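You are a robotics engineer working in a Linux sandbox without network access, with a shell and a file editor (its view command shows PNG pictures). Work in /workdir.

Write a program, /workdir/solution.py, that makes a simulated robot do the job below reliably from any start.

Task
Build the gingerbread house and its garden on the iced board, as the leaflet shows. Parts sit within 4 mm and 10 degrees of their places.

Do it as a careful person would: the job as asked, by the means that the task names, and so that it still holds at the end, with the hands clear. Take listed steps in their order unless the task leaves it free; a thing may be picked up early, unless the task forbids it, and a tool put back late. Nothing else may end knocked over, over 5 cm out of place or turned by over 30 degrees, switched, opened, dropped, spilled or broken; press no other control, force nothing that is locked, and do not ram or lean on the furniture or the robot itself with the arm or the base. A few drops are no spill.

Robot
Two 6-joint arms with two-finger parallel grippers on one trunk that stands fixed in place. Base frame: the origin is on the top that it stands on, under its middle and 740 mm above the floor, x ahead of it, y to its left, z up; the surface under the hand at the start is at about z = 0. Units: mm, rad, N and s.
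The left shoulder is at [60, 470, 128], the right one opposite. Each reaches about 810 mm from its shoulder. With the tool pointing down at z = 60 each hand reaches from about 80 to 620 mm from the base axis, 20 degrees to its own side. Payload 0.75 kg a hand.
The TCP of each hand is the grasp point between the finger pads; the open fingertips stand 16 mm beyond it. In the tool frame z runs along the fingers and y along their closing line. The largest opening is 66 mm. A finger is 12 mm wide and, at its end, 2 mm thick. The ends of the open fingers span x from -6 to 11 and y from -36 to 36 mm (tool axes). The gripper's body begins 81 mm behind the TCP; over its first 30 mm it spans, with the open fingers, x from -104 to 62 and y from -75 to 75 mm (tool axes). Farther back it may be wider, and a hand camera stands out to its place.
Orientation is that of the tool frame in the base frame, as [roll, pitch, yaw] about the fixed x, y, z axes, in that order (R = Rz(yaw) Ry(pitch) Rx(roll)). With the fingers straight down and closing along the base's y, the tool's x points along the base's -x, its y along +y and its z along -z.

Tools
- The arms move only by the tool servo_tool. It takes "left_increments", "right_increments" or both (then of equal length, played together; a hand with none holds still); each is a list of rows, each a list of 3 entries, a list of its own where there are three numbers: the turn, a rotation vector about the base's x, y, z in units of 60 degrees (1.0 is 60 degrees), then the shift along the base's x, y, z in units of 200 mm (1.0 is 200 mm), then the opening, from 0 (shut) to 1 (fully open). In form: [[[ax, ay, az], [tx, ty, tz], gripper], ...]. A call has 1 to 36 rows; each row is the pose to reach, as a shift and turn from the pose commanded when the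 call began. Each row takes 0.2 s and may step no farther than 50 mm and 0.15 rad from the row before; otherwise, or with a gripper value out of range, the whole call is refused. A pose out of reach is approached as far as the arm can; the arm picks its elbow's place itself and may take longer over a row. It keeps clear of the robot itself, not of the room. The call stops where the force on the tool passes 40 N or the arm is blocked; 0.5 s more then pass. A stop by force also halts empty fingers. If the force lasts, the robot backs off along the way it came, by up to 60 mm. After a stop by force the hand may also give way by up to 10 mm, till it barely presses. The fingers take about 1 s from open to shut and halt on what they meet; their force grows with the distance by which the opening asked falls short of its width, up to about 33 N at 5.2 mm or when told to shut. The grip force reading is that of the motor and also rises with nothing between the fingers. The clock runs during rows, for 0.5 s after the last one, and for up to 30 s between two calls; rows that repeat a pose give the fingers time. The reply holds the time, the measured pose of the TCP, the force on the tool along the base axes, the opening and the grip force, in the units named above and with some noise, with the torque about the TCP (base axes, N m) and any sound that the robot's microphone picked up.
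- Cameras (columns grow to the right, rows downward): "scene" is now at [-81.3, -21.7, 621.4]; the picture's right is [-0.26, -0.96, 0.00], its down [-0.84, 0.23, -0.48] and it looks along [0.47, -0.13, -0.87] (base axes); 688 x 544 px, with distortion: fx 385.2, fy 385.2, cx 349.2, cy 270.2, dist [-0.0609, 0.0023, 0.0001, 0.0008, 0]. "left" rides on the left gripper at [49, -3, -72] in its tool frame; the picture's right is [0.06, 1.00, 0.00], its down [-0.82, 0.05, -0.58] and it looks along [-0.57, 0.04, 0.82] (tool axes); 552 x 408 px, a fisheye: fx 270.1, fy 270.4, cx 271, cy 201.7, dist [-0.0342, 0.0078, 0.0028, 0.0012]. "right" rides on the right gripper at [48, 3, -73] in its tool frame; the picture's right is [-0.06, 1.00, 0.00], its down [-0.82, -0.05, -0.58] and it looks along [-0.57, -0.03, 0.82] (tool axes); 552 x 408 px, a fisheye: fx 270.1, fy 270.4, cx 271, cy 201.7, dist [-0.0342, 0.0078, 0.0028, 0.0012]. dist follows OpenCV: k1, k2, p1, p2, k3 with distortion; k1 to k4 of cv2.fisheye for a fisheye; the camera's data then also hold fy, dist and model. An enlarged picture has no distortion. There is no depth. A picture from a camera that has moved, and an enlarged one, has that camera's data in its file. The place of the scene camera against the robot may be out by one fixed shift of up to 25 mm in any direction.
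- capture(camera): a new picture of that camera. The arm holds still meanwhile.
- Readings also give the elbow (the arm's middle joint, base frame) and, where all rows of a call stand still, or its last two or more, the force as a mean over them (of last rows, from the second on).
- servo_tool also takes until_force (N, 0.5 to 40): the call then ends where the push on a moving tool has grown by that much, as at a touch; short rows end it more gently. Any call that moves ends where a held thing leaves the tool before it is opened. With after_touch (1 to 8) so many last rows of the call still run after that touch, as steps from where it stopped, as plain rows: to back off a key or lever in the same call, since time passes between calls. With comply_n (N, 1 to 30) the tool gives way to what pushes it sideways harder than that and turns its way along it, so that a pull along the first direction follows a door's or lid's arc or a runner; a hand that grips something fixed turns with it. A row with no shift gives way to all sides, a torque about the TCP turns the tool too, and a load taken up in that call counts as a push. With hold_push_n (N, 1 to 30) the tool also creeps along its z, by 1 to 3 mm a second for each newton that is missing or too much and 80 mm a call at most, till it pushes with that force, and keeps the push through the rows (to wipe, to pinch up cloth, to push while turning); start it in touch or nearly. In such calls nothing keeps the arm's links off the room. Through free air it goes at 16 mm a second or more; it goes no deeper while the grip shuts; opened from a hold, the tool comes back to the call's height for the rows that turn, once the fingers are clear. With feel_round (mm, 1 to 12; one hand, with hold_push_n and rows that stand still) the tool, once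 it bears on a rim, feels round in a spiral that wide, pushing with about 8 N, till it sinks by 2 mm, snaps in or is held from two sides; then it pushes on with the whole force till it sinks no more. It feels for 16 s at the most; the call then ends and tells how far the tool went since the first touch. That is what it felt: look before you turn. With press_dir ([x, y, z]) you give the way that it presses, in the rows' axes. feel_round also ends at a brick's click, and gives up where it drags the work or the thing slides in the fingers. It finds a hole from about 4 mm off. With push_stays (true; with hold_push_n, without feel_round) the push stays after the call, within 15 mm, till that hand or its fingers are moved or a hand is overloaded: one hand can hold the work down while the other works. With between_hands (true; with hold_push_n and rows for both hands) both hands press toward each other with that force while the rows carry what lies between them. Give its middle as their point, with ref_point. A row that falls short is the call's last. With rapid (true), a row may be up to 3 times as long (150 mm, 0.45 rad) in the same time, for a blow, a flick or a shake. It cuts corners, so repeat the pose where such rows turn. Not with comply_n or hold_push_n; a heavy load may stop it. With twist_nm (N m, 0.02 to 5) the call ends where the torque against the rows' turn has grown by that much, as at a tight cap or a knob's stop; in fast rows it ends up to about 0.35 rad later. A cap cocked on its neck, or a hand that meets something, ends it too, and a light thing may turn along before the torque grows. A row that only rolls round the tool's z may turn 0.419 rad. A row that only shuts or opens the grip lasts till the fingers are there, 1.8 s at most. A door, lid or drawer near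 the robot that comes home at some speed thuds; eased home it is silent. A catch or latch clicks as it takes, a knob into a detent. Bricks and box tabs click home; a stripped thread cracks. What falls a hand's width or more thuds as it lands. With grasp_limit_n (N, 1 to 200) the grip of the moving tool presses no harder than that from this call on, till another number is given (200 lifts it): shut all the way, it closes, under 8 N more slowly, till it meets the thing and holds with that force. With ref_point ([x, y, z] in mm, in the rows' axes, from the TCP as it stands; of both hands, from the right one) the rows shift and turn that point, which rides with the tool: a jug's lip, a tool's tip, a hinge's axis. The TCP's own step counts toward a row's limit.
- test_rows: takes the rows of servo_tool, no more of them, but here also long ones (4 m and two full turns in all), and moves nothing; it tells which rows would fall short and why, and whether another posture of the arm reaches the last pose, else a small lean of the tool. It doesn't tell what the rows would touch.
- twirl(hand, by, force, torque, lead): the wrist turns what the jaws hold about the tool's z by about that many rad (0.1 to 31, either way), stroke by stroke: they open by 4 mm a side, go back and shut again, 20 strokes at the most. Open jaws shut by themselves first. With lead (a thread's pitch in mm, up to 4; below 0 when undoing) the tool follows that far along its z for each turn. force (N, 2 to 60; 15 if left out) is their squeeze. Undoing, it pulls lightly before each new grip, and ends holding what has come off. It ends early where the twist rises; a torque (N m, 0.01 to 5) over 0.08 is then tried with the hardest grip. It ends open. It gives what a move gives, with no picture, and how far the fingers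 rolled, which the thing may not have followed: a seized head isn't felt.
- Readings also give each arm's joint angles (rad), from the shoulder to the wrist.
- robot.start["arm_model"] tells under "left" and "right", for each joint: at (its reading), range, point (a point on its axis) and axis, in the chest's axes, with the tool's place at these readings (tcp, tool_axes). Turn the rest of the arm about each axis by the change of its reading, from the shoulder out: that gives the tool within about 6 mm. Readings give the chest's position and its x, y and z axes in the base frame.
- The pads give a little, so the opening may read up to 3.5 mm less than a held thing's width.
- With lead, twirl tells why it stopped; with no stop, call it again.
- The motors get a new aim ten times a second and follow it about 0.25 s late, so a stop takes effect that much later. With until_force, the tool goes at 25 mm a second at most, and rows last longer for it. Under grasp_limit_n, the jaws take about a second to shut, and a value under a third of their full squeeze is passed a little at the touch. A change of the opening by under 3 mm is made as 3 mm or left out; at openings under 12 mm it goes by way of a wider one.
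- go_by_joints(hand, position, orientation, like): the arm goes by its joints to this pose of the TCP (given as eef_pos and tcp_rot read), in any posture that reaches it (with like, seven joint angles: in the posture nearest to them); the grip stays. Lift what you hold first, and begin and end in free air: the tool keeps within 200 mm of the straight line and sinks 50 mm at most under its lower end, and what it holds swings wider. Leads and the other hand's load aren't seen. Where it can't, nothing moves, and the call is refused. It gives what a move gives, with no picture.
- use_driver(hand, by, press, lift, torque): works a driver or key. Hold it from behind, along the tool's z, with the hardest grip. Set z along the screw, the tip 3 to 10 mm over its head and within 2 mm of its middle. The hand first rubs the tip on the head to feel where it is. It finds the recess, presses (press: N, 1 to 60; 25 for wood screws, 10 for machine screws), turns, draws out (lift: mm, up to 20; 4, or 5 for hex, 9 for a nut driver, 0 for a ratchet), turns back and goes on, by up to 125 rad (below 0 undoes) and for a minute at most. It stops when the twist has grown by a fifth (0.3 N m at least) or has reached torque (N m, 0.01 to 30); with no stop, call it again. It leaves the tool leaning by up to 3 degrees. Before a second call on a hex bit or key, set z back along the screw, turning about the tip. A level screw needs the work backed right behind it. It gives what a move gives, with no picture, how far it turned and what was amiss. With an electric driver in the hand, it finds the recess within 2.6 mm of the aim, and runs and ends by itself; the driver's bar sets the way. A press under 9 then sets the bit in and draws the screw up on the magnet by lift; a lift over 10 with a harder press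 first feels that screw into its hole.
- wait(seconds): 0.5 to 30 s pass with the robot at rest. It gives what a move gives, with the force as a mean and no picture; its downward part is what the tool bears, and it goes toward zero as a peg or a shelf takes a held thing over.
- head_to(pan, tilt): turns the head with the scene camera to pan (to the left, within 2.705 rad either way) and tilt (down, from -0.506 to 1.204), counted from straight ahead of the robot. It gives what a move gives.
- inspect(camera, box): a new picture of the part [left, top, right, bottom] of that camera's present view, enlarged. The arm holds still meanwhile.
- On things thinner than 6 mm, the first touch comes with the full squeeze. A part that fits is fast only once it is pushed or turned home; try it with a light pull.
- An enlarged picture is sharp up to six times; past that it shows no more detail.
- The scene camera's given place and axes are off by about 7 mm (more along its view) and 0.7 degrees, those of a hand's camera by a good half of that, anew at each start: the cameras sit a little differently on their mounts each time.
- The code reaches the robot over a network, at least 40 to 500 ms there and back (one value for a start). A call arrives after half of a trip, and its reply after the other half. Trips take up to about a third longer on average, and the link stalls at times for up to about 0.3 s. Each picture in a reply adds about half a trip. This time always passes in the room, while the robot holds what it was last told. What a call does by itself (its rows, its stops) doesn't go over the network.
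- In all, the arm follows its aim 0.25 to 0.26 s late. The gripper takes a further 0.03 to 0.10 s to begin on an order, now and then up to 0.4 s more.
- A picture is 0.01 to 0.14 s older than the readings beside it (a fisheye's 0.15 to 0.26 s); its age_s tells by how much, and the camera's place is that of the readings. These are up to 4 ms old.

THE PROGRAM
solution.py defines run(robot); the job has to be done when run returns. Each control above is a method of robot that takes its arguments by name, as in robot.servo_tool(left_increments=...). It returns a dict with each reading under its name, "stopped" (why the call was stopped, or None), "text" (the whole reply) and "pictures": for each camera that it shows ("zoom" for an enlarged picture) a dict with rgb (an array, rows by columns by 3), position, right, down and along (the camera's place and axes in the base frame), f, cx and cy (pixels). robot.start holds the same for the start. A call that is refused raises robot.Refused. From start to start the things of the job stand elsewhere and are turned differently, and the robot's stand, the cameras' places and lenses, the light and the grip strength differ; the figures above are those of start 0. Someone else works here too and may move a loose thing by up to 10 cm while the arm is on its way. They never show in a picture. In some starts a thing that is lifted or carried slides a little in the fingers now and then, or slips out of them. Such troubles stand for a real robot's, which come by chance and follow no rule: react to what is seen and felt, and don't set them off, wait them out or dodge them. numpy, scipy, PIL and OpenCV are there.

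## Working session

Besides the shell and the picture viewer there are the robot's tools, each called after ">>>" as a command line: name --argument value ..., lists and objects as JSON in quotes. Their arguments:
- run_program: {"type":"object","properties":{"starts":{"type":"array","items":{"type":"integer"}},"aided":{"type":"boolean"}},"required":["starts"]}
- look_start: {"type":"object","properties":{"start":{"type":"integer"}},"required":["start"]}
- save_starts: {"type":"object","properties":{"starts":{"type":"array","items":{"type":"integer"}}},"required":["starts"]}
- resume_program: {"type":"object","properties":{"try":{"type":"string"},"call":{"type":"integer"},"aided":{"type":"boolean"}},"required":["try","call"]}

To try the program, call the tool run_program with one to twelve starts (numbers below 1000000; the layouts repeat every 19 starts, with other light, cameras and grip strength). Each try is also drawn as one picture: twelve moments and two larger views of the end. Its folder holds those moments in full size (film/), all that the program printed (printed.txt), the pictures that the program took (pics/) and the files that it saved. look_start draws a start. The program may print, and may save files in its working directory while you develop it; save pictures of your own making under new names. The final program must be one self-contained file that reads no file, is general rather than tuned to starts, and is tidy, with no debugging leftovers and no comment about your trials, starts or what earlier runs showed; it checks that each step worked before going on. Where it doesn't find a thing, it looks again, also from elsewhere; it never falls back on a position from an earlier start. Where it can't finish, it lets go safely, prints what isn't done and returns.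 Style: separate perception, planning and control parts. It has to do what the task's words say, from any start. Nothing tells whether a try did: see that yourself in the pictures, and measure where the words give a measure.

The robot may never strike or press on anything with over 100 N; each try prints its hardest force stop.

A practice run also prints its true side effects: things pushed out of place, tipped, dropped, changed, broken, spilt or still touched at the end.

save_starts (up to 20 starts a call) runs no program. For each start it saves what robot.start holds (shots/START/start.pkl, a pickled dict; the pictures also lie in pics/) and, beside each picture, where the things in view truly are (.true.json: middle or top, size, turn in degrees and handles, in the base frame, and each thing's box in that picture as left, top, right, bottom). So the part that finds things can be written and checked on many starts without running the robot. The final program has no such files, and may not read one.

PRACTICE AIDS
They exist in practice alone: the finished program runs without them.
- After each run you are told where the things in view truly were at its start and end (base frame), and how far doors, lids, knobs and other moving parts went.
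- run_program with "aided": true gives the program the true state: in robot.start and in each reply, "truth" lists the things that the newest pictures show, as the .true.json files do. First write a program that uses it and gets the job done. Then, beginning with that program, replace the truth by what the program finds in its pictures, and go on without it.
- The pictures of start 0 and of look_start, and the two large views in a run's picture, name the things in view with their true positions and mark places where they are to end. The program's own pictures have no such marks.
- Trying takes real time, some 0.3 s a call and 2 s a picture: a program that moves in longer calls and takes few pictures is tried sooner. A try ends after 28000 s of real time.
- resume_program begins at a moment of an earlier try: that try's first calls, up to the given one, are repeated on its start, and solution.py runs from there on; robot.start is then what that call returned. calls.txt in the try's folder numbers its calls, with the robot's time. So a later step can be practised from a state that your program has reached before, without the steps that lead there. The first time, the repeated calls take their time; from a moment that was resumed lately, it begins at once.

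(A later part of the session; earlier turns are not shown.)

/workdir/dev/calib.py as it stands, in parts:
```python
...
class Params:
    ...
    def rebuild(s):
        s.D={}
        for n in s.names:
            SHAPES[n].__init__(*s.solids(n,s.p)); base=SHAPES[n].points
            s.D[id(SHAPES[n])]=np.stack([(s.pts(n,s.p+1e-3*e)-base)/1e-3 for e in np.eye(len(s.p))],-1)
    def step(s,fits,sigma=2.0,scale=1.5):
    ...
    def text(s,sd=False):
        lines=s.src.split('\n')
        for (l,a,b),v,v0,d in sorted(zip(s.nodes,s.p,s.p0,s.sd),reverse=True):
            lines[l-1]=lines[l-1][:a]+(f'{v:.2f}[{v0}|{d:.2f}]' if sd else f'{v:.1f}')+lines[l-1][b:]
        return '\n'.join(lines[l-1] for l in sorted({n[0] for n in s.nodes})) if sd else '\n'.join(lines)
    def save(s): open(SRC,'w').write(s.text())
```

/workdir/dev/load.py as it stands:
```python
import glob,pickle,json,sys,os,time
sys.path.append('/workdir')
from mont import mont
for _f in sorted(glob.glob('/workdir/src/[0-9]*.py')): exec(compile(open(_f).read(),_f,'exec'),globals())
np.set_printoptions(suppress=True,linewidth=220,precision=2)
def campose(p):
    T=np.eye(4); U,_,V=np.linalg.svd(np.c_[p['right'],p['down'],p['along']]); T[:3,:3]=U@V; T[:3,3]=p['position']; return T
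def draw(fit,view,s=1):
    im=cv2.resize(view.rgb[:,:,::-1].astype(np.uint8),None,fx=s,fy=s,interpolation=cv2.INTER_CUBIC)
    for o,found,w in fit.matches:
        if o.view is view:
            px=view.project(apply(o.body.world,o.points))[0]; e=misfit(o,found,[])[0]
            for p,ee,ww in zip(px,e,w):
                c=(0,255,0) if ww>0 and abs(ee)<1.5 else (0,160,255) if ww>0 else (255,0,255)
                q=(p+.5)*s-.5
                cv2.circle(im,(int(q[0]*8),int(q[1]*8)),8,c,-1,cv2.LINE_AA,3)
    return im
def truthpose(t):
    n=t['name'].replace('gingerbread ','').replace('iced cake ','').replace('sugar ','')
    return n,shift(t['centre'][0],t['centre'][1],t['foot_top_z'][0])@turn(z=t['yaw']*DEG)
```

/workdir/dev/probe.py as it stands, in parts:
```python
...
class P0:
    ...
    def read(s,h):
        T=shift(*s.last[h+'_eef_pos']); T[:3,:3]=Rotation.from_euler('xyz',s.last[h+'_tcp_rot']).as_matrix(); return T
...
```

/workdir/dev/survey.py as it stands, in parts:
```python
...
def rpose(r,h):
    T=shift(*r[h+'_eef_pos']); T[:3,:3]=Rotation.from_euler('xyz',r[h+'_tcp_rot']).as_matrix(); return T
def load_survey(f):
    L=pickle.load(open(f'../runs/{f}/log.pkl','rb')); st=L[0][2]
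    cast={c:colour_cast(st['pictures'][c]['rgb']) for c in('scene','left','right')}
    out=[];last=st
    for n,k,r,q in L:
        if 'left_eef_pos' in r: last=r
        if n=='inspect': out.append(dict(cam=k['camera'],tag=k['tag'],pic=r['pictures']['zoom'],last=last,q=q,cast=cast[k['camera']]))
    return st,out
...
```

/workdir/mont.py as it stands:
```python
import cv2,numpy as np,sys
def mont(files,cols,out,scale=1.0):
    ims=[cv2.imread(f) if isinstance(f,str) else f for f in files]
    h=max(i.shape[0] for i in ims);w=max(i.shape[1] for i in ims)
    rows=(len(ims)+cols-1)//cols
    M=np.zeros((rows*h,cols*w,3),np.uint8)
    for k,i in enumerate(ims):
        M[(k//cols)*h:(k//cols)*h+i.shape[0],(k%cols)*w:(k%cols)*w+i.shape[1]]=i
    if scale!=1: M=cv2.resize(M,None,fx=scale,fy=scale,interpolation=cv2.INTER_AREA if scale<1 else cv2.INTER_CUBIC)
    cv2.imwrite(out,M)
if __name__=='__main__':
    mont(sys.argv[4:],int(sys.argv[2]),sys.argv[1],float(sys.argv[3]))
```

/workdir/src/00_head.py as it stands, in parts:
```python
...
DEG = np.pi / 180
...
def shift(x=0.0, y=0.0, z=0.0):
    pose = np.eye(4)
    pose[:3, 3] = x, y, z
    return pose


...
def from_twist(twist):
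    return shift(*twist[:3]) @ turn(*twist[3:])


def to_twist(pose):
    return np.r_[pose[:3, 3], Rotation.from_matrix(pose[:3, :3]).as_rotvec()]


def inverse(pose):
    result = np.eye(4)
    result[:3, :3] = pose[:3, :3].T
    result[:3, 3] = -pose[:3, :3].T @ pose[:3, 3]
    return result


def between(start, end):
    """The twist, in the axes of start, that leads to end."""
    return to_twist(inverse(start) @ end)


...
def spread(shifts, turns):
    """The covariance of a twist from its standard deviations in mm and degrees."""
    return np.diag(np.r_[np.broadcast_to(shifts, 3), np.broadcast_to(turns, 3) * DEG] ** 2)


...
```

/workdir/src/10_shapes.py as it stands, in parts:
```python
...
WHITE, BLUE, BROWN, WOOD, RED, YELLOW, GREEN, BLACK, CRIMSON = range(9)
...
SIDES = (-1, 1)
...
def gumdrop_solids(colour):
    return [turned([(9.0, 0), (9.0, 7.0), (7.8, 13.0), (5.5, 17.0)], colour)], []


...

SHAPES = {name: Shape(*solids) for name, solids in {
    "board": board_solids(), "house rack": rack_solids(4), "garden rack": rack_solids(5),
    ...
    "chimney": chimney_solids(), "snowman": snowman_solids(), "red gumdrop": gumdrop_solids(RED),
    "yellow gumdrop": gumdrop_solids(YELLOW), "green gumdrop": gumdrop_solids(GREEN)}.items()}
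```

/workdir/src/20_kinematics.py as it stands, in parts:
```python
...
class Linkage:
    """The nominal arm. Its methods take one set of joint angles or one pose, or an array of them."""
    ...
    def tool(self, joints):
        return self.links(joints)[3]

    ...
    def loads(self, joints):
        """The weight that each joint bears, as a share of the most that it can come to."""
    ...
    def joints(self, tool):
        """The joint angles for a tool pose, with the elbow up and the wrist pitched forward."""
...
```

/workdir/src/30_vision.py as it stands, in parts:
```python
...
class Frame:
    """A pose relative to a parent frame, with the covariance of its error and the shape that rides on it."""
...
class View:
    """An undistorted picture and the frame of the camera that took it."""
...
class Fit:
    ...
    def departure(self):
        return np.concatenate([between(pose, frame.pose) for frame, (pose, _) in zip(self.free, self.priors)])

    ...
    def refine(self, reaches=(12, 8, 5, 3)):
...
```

View /workdir/v/a.png

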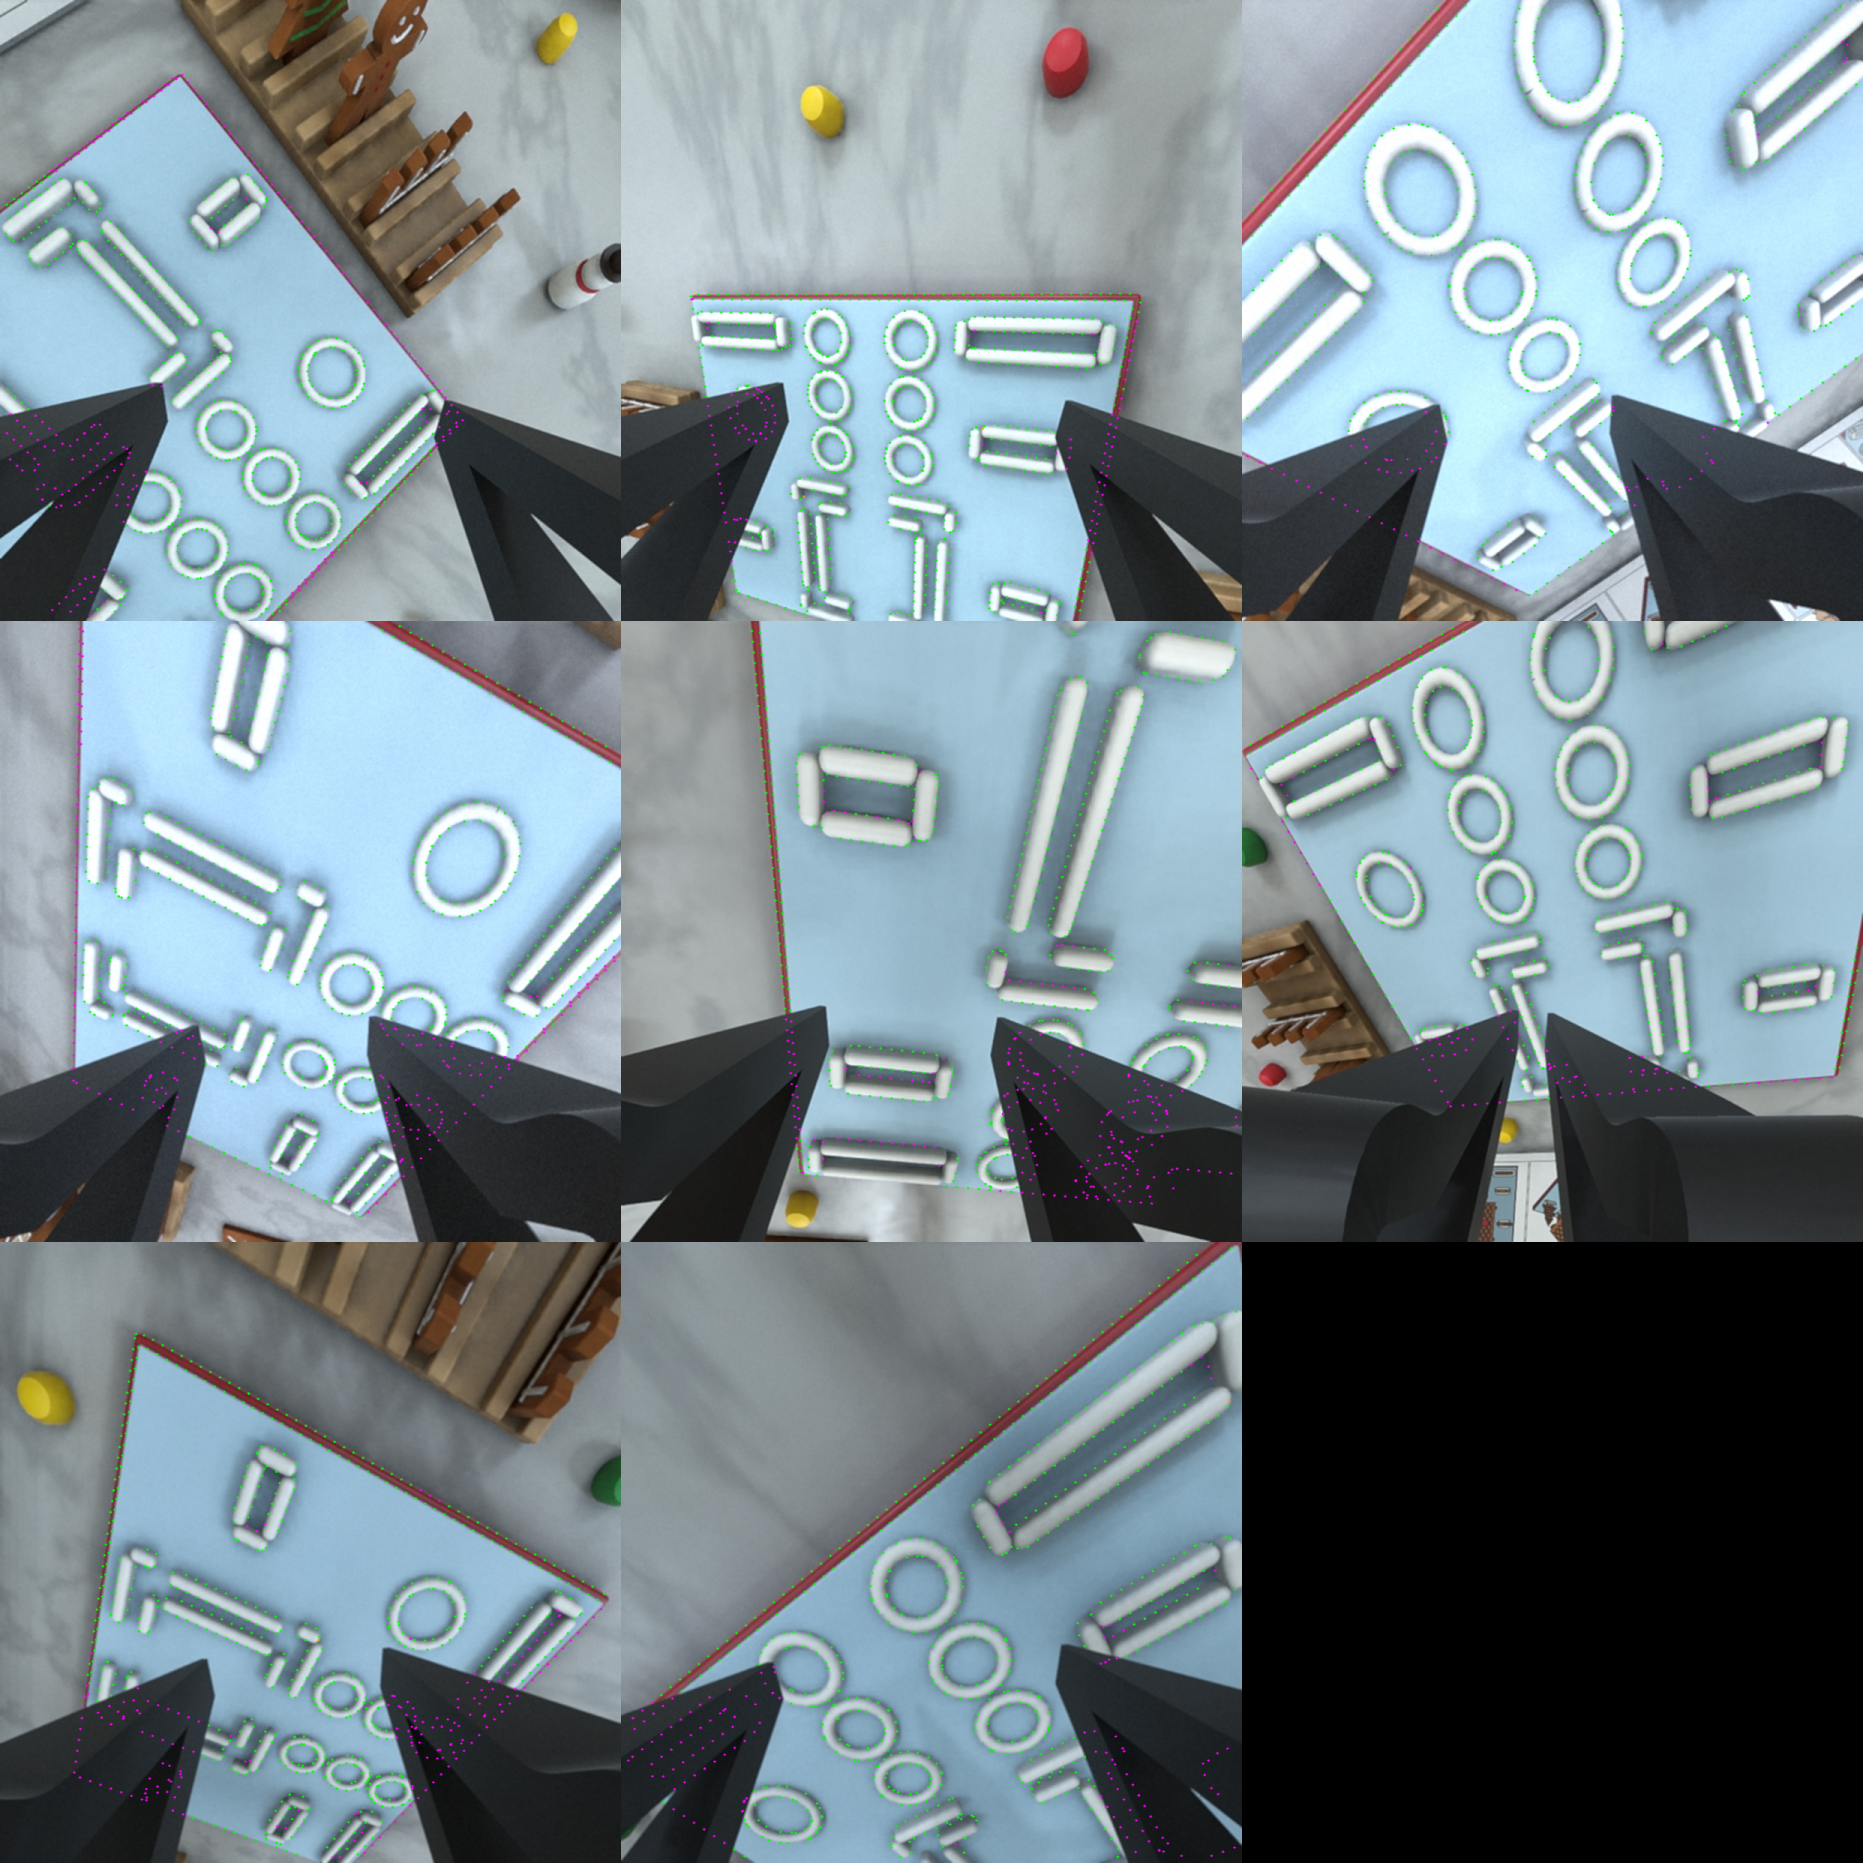

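```bash
cd /workdir/dev; cat > armdata.py <<'EOF'
from survey import *
LK={'left':Linkage([60,470,128]),'right':Linkage([60,-470,128])}
SG={'left':np.array([-1,1,1,-1,1,-1]),'right':np.ones(6)}
R=pickle.load(open('surveyfit.pkl','rb')); D=[]; H=[]
for f in R:
    L=pickle.load(open(f'../runs/{f}/log.pkl','rb')); i=0; last=L[0][2]; hist={'left':[],'right':[]}
    for n,k,r,q in L:
        if 'left_eef_pos' in r:
            last=r
            for h in LK:
                if h in q:
                    qr=LK[h].joints(rpose(r,h)); hist[h].append((qr,q[h]))
                    if n=='servo_tool' and h+'_increments' in k and 'out of reach' not in r['text']: H.append(dict(f=f,h=h,hist=hist[h][-6:],force=r[h+'_contact_force']))
        if n=='inspect':
            T,ok=R[f][i]; i+=1; h=k['camera']
            if ok and h!='scene':
                p=r['pictures']['zoom']
                D.append(dict(f=f,h=h,cam=T,given=campose(p),tool=rpose(last,h),q=LK[h].joints(rpose(last,h)),qr=np.delete(last[h+'_joint angles'],2)*SG[h],hist=list(hist[h]),width=last[h+'_grip_width']))
    del L
pickle.dump((D,H),open('armdata.pkl','wb'))
for d in D[:12]: print((d['q']-d['qr'])*1000,to_twist(inverse(d['tool'])@d['given'])*[1,1,1,57.3,57.3,57.3])
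EOF
python3 armdata.py
cat > armfit.py <<'EOF'
from load import *
from scipy.optimize import least_squares
LK={'left':Linkage([60,470,128]),'right':Linkage([60,-470,128])}
D,H=pickle.load(open('armdata.pkl','rb'))
def dirs(d):
    s=np.zeros(6); h=d['hist']
    for (a,_),(b,_) in zip(h,h[1:]): s=np.clip(s+(b-a)/0.01,-1,1)
    return s
for f in ('007_start14','007_start4'):
  for h in LK:
    S=[d for d in D if d['f']==f and d['h']==h]; lk=LK[h]
    he=from_twist(np.mean([to_twist(inverse(d['tool'])@d['given']) for d in S],0))
    for d in S: d['L']=lk.loads(d['q']); d['s']=dirs(d)
    print(f,h,len(S))
    for name,use in (('off+he',[1,0,0,1,0,0]),('off+he+base',[1,0,0,1,1,0]),('+sag',[1,1,0,1,1,0]),('+back',[1,1,1,1,1,0]),('+gain',[1,1,1,1,1,1])):
        def res(x):
            x=x.reshape(6,6)*np.array(use)[:,None]; out=[]
            for d in S:
                T=from_twist(x[4]*[1,1,1,DEG,DEG,DEG])@lk.tool(d['q']+DEG*(x[0]+x[1]*d['L']+x[2]*d['s']+x[5]*d['q']))@he@from_twist(x[3]*[1,1,1,DEG,DEG,DEG])
                e=between(T@inverse(he),d['cam']@inverse(he)); out.append(e*[1,1,1,200,200,200])
            return np.r_[np.ravel(out),x.ravel()*.1]
        r=least_squares(res,np.zeros(36),loss='soft_l1',f_scale=.5); e=r.fun[:-36].reshape(-1,6)
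        print('  ',name,'rms',np.sqrt((e**2).mean(0))*[1,1,1,.286,.286,.286])
        if name in('+back',): print(r.x.reshape(6,6)[:5])
EOF
python3 armfit.py
```

```text
[ 0.14 -1.62  3.27 -0.39 -1.22 -0.68] [ 47.22  -3.35 -72.26 -28.13 -26.5   83.62]
[-0.82 -1.5   0.17  0.03  2.25 -1.39] [ 46.92  -3.01 -72.64 -28.15 -26.41  83.66]
[-0.21 -1.89  1.14 -2.2   3.04  0.21] [ 46.8   -2.6  -72.94 -28.05 -26.4   83.68]
[-0.68 -3.34  2.12  2.07  0.35 -1.3 ] [ 48.01  -2.08 -72.13 -28.1  -26.36  83.65]
[-1.37 -3.92  3.97  0.3  -1.54 -0.36] [ 48.1   -2.35 -72.18 -28.05 -26.39  83.62]
[ 0.71 -1.98  2.66  1.26  0.75  0.99] [ 48.17  -2.47 -72.4  -28.05 -26.47  83.55]
[ 0.49 -1.32  1.39 -1.69 -0.19 -0.17] [ 47.76  -3.35 -72.38 -28.1  -26.42  83.68]
[-0.67 -3.62  2.87  2.21 -0.8  -2.74] [ 48.26  -2.5  -72.47 -27.97 -26.46  83.62]
[ 0.05 -2.01  1.97  0.8  -0.81 -2.39] [ 48.28  -2.48 -72.47 -28.04 -26.52  83.69]
[-0.59 -2.56  1.98 -0.24  0.04 -1.71] [ 47.25  -2.74 -72.2  -28.14 -26.5   83.65]
[ 0.11 -2.41  4.41  0.44 -1.01 -1.83] [ 47.56  -2.3  -72.42 -28.14 -26.41  83.67]
[ 0.4  -2.13  3.23 -0.35  0.83 -0.51] [ 47.62  -2.15 -72.61 -28.08 -26.43  83.68]
007_start14 left 32
   off+he rms [0.71 0.61 0.24 0.1  0.09 0.09]
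   off+he+base rms [0.22 0.17 0.13 0.08 0.08 0.06]
   +sag rms [0.21 0.17 0.13 0.08 0.08 0.05]
   +back rms [0.21 0.17 0.1  0.08 0.08 0.05]
[[-1.03 -0.47 -0.63  0.74 -1.08  2.11]
 [-0.   -0.19  0.21  0.02  0.02  1.44]
 [ 0.    0.01 -0.02 -0.   -0.03  0.  ]
 [ 0.79  2.33 -1.27 -0.24 -1.09  0.84]
 [-0.32 -0.54 -2.94  0.3   0.62  0.89]]
   +gain rms [0.22 0.17 0.1  0.07 0.08 0.04]
007_start14 right 33
   off+he rms [0.76 0.65 0.66 0.2  0.29 0.06]
   off+he+base rms [0.25 0.2  0.21 0.09 0.12 0.05]
   +sag rms [0.25 0.21 0.2  0.09 0.11 0.04]
   +back rms [0.2  0.18 0.18 0.09 0.11 0.04]
[[-0.84 -0.67 -0.55  1.82  2.11  0.38]
 [ 0.   -0.    0.01 -0.25 -0.03  0.94]
 [-0.02 -0.02 -0.01 -0.02 -0.03  0.01]
 [ 2.5   0.78  0.15  0.43  0.74 -1.35]
 [ 0.47 -3.28 -3.46 -0.28  0.74  0.34]]
   +gain rms [0.2  0.16 0.18 0.09 0.11 0.04]
007_start4 left 29
   off+he rms [0.3  0.4  0.34 0.1  0.15 0.08]
   off+he+base rms [0.21 0.16 0.13 0.06 0.08 0.06]
   +sag rms [0.21 0.17 0.13 0.06 0.08 0.04]
   +back rms [0.21 0.17 0.13 0.06 0.07 0.04]
[[ 1.21 -0.5   0.23 -1.98  1.13  1.98]
 [-0.   -0.17  0.   -0.14 -0.07  0.99]
 [-0.01  0.    0.   -0.01 -0.   -0.01]
 [ 2.8   2.44  0.23 -0.06 -0.18 -0.37]
 [ 0.33  1.31 -0.96  0.22  0.4  -0.21]]
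   +gain rms [0.2  0.17 0.12 0.06 0.07 0.04]
007_start4 right 32
   off+he rms [0.3  0.25 0.24 0.09 0.1  0.06]
   off+he+base rms [0.2  0.18 0.16 0.08 0.09 0.04]
   +sag rms [0.21 0.19 0.16 0.07 0.09 0.03]
   +back rms [0.2  0.19 0.15 0.07 0.09 0.03]
[[ 0.47 -0.47  0.11 -0.88 -0.    0.61]
 [-0.   -0.09 -0.21 -0.04 -0.05  1.57]
 [ 0.    0.    0.    0.    0.01  0.  ]
 [ 0.46 -1.62  2.13  0.5  -0.06  0.22]
 [ 0.05 -0.95 -3.46 -0.29  0.44  0.06]]
   +gain rms [0.19 0.18 0.15 0.07 0.09 0.03]
```

```bash
cd /workdir/dev; cat > hyst.py <<'EOF'
from load import *
LK={'left':Linkage([60,470,128]),'right':Linkage([60,-470,128])}
D,H=pickle.load(open('armdata.pkl','rb'))
ims=[]
for f in ('007_start14','007_start4'):
  for h in LK:
    S=[d for d in H if d['f']==f and d['h']==h and len(d['hist'])>2]; lk=LK[h]
    e=np.array([d['hist'][-1][0]-d['hist'][-1][1] for d in S])*1000; dq=np.array([d['hist'][-1][0]-d['hist'][-2][0] for d in S]); L=np.array([lk.loads(d['hist'][-1][0]) for d in S])
    print(f,h,len(S))
    for j in range(6):
        out=''
        for s in (1,-1):
            m=s*dq[:,j]>.02; A=np.c_[np.ones(m.sum()),L[m,j]]
            w=np.ones(m.sum())
            for _ in range(5):
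                x=np.linalg.lstsq(A*w[:,None],e[m,j]*w,rcond=None)[0]; r=e[m,j]-A@x; w=1/np.sqrt(1+(r/2)**2)
            out+=f' dir{s:+d} n={m.sum()} a={x[0]:6.1f} b={x[1]:6.1f} rms={r.std():.1f} med={np.median(abs(r)):.1f} |'
        print('  J',j+1,out,'load',L[:,j].min().round(2),L[:,j].max().round(2))
        im=np.full((300,300,3),255,np.uint8)
        xs=L[:,j] if j not in(0,5) else np.clip(dq[:,j],-1,1)
        for x,y,d in zip(xs,e[:,j],dq[:,j]): cv2.circle(im,(int(150+x*140),int(230-y*4)),2,(0,0,255) if d>.02 else (255,0,0) if d<-.02 else (0,160,0),-1)
        cv2.line(im,(0,230),(300,230),(0,0,0),1); cv2.rectangle(im,(0,0),(299,299),(0,0,0),1); ims.append(im)
mont(ims,6,'../v/a.png',1)
EOF
python3 hyst.py
```

```text
007_start14 left 105
  J 1  dir+1 n=16 a=  -2.6 b=   0.0 rms=1.3 med=0.9 | dir-1 n=18 a=   1.9 b=   0.0 rms=1.5 med=1.0 | load 0.0 0.0
  J 2  dir+1 n=20 a=  -7.6 b=  13.8 rms=3.8 med=3.7 | dir-1 n=26 a=  11.3 b=  46.8 rms=2.6 med=1.3 | load 0.18 0.88
  J 3  dir+1 n=51 a= -17.0 b=  19.5 rms=4.1 med=3.1 | dir-1 n=42 a=  89.6 b= -82.6 rms=7.2 med=4.7 | load 0.73 0.94
  J 4  dir+1 n=19 a=  -1.0 b=   4.8 rms=2.0 med=1.2 | dir-1 n=16 a=   2.0 b=   4.5 rms=3.3 med=1.7 | load -0.27 0.41
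  J 5  dir+1 n=48 a=  -8.0 b=  11.1 rms=4.5 med=3.8 | dir-1 n=47 a=   2.7 b=  10.2 rms=3.6 med=2.8 | load -0.03 0.48
  J 6  dir+1 n=31 a=  -3.9 b= -33.3 rms=3.0 med=2.0 | dir-1 n=29 a=   2.7 b= -24.5 rms=3.2 med=2.2 | load -0.06 0.05
007_start14 right 120
  J 1  dir+1 n=18 a=  -2.4 b=   0.0 rms=1.9 med=1.7 | dir-1 n=24 a=   2.0 b=   0.0 rms=1.7 med=1.3 | load 0.0 0.0
  J 2  dir+1 n=37 a=  -7.0 b=  16.4 rms=2.0 med=1.4 | dir-1 n=33 a=  14.6 b=  38.5 rms=1.9 med=1.2 | load 0.1 0.72
  J 3  dir+1 n=54 a=  -8.4 b=   8.4 rms=2.5 med=1.5 | dir-1 n=54 a=  38.9 b= -27.2 rms=2.9 med=1.9 | load 0.77 0.9
  J 4  dir+1 n=28 a=  -2.9 b=  -0.9 rms=3.1 med=2.1 | dir-1 n=24 a=   2.4 b=  -1.1 rms=3.0 med=1.9 | load -0.32 0.31
  J 5  dir+1 n=51 a=  -5.0 b=   3.7 rms=2.9 med=1.8 | dir-1 n=57 a=   4.6 b=   4.3 rms=2.6 med=1.8 | load -0.11 0.49
  J 6  dir+1 n=36 a=  -2.8 b=  58.6 rms=3.9 med=1.8 | dir-1 n=28 a=   3.5 b=  97.3 rms=3.7 med=2.3 | load -0.07 0.04
007_start4 left 102
  J 1  dir+1 n=17 a=  -3.1 b=   0.0 rms=1.5 med=0.8 | dir-1 n=16 a=   2.4 b=   0.0 rms=1.4 med=1.1 | load 0.0 0.0
  J 2  dir+1 n=23 a=  -5.1 b=  13.1 rms=3.0 med=2.5 | dir-1 n=26 a=   9.3 b=  48.2 rms=2.4 med=1.5 | load 0.07 0.84
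  J 3  dir+1 n=47 a= -16.7 b=  18.2 rms=3.5 med=1.8 | dir-1 n=43 a= -16.5 b=  34.4 rms=5.1 med=2.4 | load 0.77 0.92
  J 4  dir+1 n=26 a=  -1.6 b=   2.7 rms=2.2 med=1.0 | dir-1 n=22 a=   3.3 b=   6.8 rms=3.0 med=1.3 | load -0.47 0.53
  J 5  dir+1 n=45 a=  -4.7 b=   8.1 rms=3.8 med=2.6 | dir-1 n=45 a=   2.4 b=  10.9 rms=3.4 med=2.4 | load -0.06 0.5
  J 6  dir+1 n=30 a=  -2.2 b= -36.1 rms=3.1 med=1.8 | dir-1 n=32 a=   2.7 b= -21.6 rms=3.0 med=2.0 | load -0.06 0.06
007_start4 right 126
  J 1  dir+1 n=18 a=  -2.8 b=   0.0 rms=1.4 med=0.7 | dir-1 n=19 a=   2.9 b=   0.0 rms=2.1 med=1.0 | load 0.0 0.0
  J 2  dir+1 n=27 a=  -6.8 b=  16.5 rms=2.1 med=1.4 | dir-1 n=27 a=   9.9 b=  46.5 rms=2.1 med=1.2 | load 0.04 0.86
  J 3  dir+1 n=53 a= -31.0 b=  33.6 rms=3.0 med=2.2 | dir-1 n=54 a=   2.2 b=  14.3 rms=4.0 med=2.6 | load 0.77 0.91
  J 4  dir+1 n=23 a=  -2.7 b=   6.0 rms=3.2 med=1.9 | dir-1 n=25 a=   1.8 b=   4.9 rms=3.4 med=1.8 | load -0.3 0.32
  J 5  dir+1 n=55 a=  -4.7 b=   9.3 rms=3.2 med=1.9 | dir-1 n=59 a=   4.0 b=   4.6 rms=3.8 med=2.2 | load -0.09 0.54
  J 6  dir+1 n=37 a=  -4.1 b=  17.0 rms=4.0 med=2.0 | dir-1 n=35 a=   3.8 b= -63.3 rms=3.0 med=1.2 | load -0.03 0.07
```

View /workdir/v/a.png

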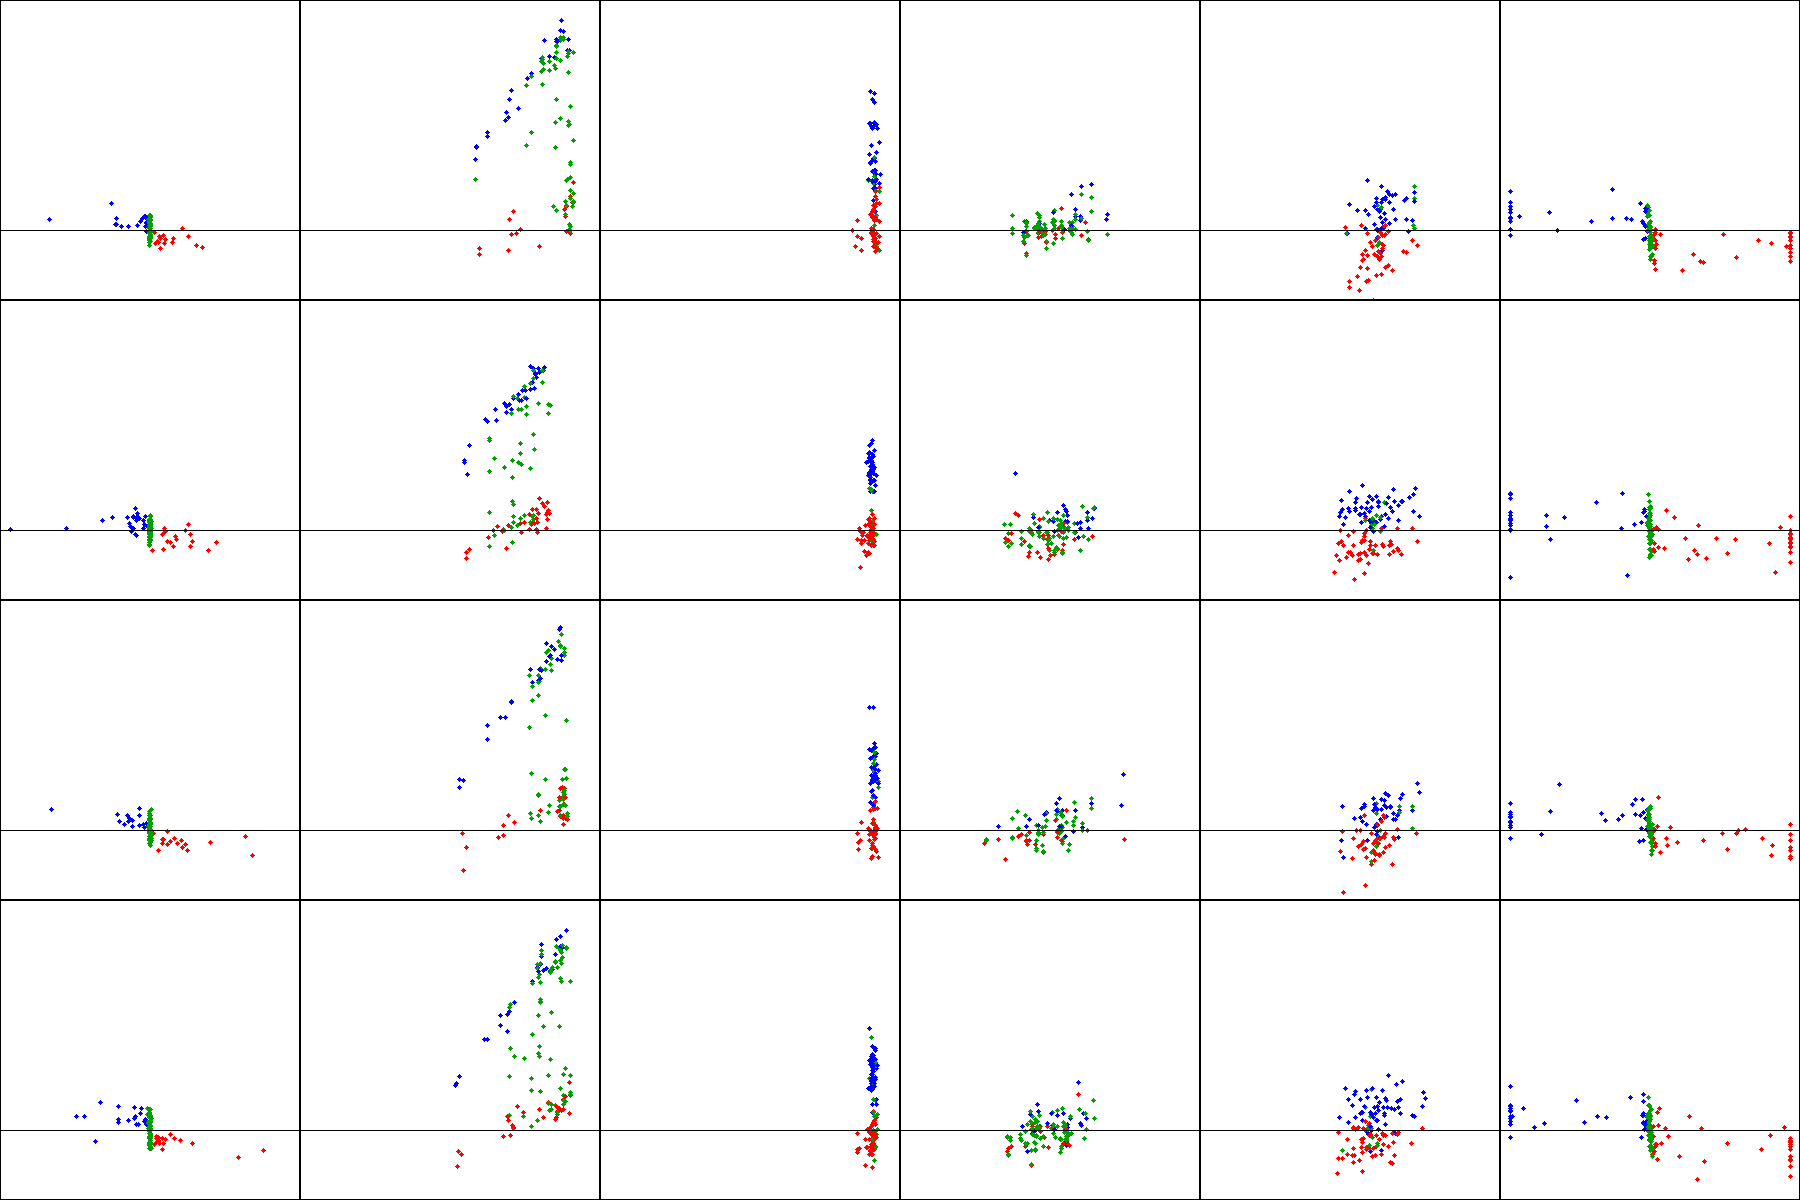

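```bash
cd /workdir/dev; cat > t1.py <<'EOF'
from survey import *
L=pickle.load(open('../runs/004_start2/log.pkl','rb'))
print(len(L[0]),[ (x[0],x[1].get('tag')) for x in L if x[0] in('inspect','capture')])
ims=[x[2]['pictures']['zoom']['rgb'][:,:,::-1] for x in L if x[0]=='inspect' and x[1].get('tag')=='grip']
mont([np.clip((i/255.)**.6*255,0,255).astype(np.uint8) for i in ims],3,'../v/a.png',.9)
EOF
python3 t1.py
```

```text
4 [('inspect', 'board'), ('inspect', 'boardtile'), ('inspect', 'boardtile'), ('inspect', 'boardtile'), ('inspect', 'boardtile'), ('inspect', 'boardtile'), ('inspect', 'boardtile'), ('inspect', 'grip'), ('inspect', 'grip'), ('inspect', 'grip'), ('inspect', 'grip'), ('inspect', 'grip')]
```

View /workdir/v/a.png

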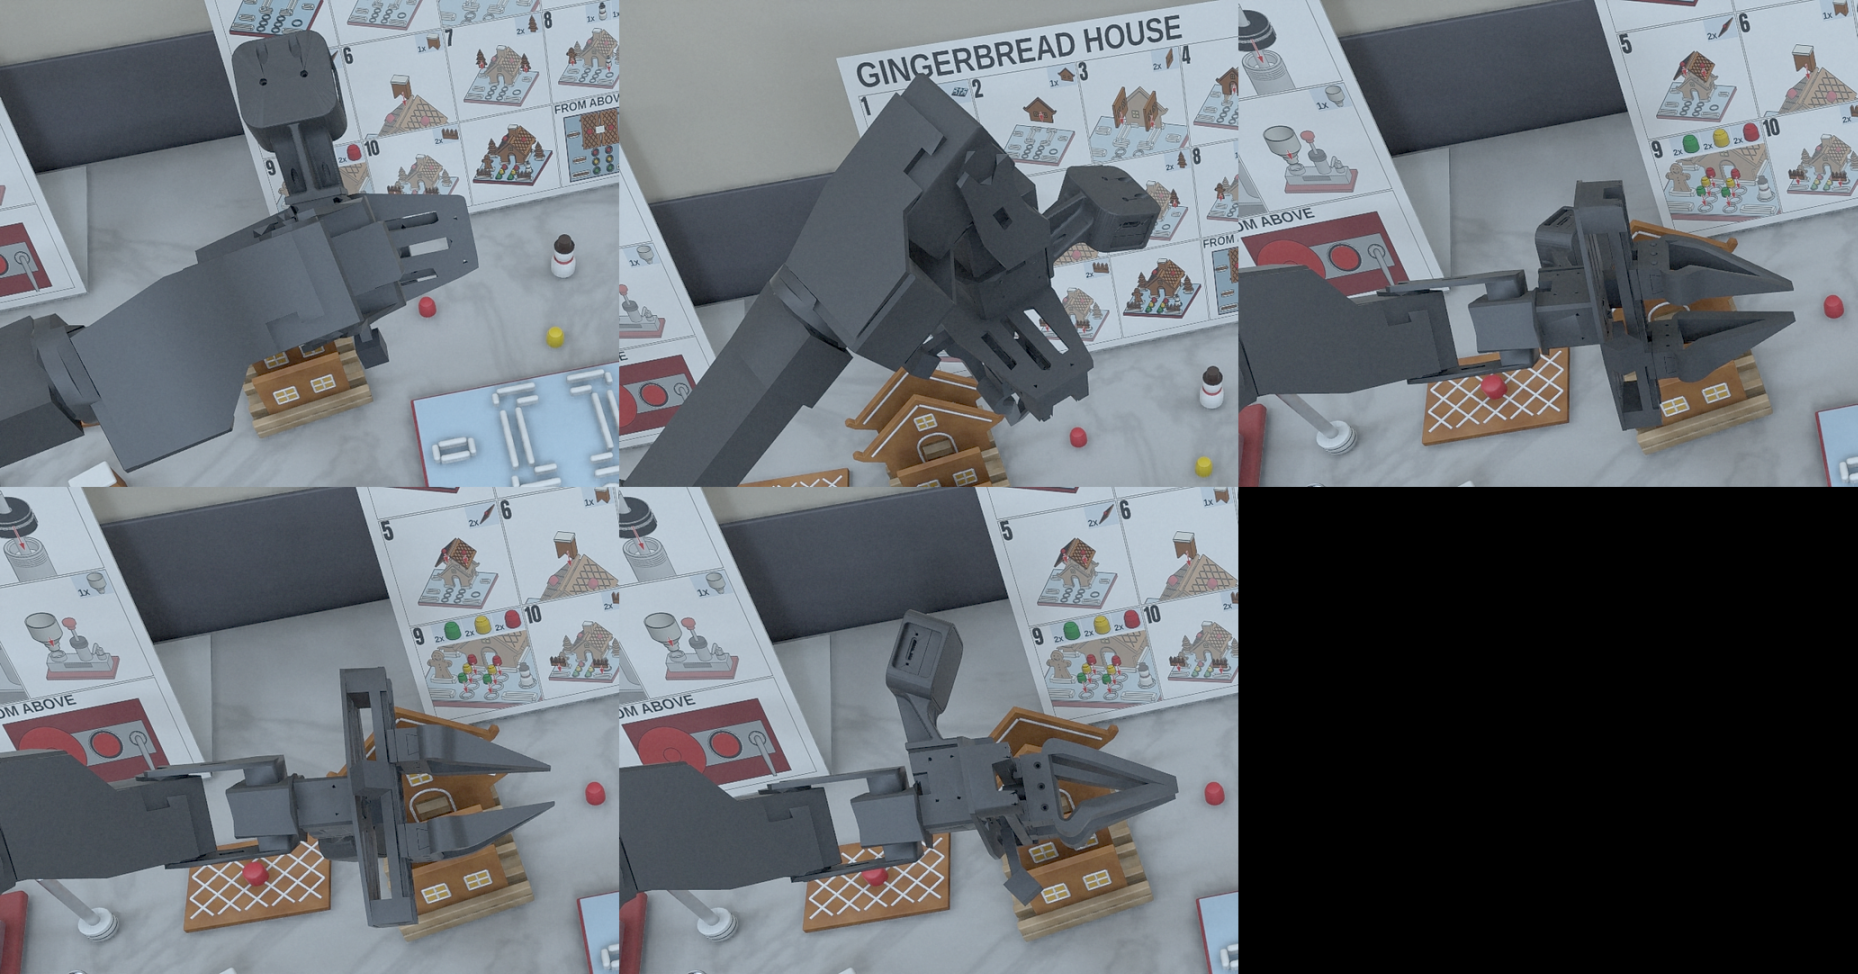

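```bash
cd /workdir/dev; python3 - <<'EOF'
s=open('../src/10_shapes.py').read()
s=s.replace('''SHAPES = {name''','''def finger_solids(side):
    """A finger in the tool's axes, with its pad on the plane y = 0."""
    sections = [(16, -6.0, 6.0, 2.0), (-38, -24.0, 19.5, 17.0)]
    root = [sections[1], (-50, -30.0, 29.0, 24.0), (-66, -30.0, 27.0, 24.0)]
    return [(np.array([(x, side * y, z) for z, low, high, deep in part for x in (low, high) for y in (0, deep)]), BLACK)
            for part in (sections, root)], []


SHAPES = {name''').replace('''"green gumdrop": gumdrop_solids(GREEN)}''','''"green gumdrop": gumdrop_solids(GREEN),
    "finger -1": finger_solids(-1), "finger 1": finger_solids(1)}''')
open('../src/10_shapes.py','w').write(s)
EOF
cat > cal_finger.py <<'EOF'
from calib import *
from survey import *
fits=[]
for f in ('007_start14','007_start4'):
    st,O=load_survey(f)
    for h in ('left','right'):
        S=[o for o in O if o['cam']==h][::3]
        he=from_twist(np.mean([to_twist(inverse(rpose(o['last'],h))@campose(o['pic'])) for o in S],0))
        cam=Frame(he,spread(3,.5)); sub=[]
        for o in S:
            w=o['last'][h+'_grip_width']
            # each view gets its own world, far from the others
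            root=Frame(np.eye(4)); F=[Frame(shift(y=s*w/2),None,SHAPES[f'finger {s}']) for s in SIDES]
            sub.append((View(o['pic'],cam,o['cast']),F))
        class MFit(Fit):
            def outlines(s): return [o for v,t in s.sights for o in outlines(v,t,t) if len(o.edges)]
        fits.append(MFit([cam],sub,[]))
    del st,O
P=Params(['finger_solids'],['finger -1','finger 1']); P.rebuild()
for it,(reach,sc) in enumerate([(30,20),(30,20),(20,10),(20,10),(12,6),(8,4),(6,3),(5,2),(4,1.5),(4,1.5)]):
    for f in fits: f.refine((reach,))
    print(P.step(fits,sigma=5,scale=sc),flush=True)
print(P.text(True))
if 'save' in sys.argv: P.save()
for f in fits: f.refine((3,)); d=f.departure(); print(f.free[0].pose[:3,3],f.free[0].pose[:3,:3]@d[:3],f.free[0].pose[:3,:3]@d[3:]/DEG)
mont([draw(f,v,1.5)[400:] for f in fits for v,_ in f.sights[2:12:4]],3,'../v/a.png',.75)
EOF
time python3 cal_finger.py
```

```text
(10501, np.float64(3.2715939021080187), np.float64(0.25968955337586896))
(10778, np.float64(1.3473202447596007), np.float64(0.5616997587678605))
(10070, np.float64(1.0941259183263523), np.float64(0.6430983118172791))
(10488, np.float64(0.9050240266155074), np.float64(0.6963196033562167))
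(10184, np.float64(0.44762460728886894), np.float64(0.7842694422623724))
(10194, np.float64(0.3275303083937134), np.float64(0.8282322935059839))
(9936, np.float64(0.2675777888010187), np.float64(0.854669887278583))
(9809, np.float64(0.24617488860861175), np.float64(0.8689978591089815))
(9582, np.float64(0.22152411308767145), np.float64(0.891880609476101))
(9584, np.float64(0.2129326446589165), np.float64(0.8915901502504173))
    sections = [(16, -3.85[6.0|1.29], 6.05[6.0|1.28], 1.61[2.0|0.10]), (-38, -12.93[24.0|1.25], 17.01[19.5|1.25], 25.04[17.0|0.27])]
    root = [sections[1], (-50, -30.00[30.0|5.00], 29.00[29.0|5.00], 24.00[24.0|5.00]), (-66, -30.00[30.0|5.00], 45.71[27.0|1.28], 24.00[24.0|5.00])]
[ 44.81  -2.31 -74.7 ] [-2.94  0.73 -2.51] [ 0.69 -0.49  0.07]
[ 45.06   4.39 -73.38] [-2.66  1.7   0.04] [-0.67  0.1  -0.75]
[ 44.06  -0.3  -73.59] [-3.63  2.6  -1.28] [ 0.16 -0.36 -0.26]
[ 46.1    2.77 -70.13] [-1.28 -0.21  3.05] [-0.47  0.38 -0.04]
real	0m5.111s
user	0m4.883s
sys	0m0.436s
```

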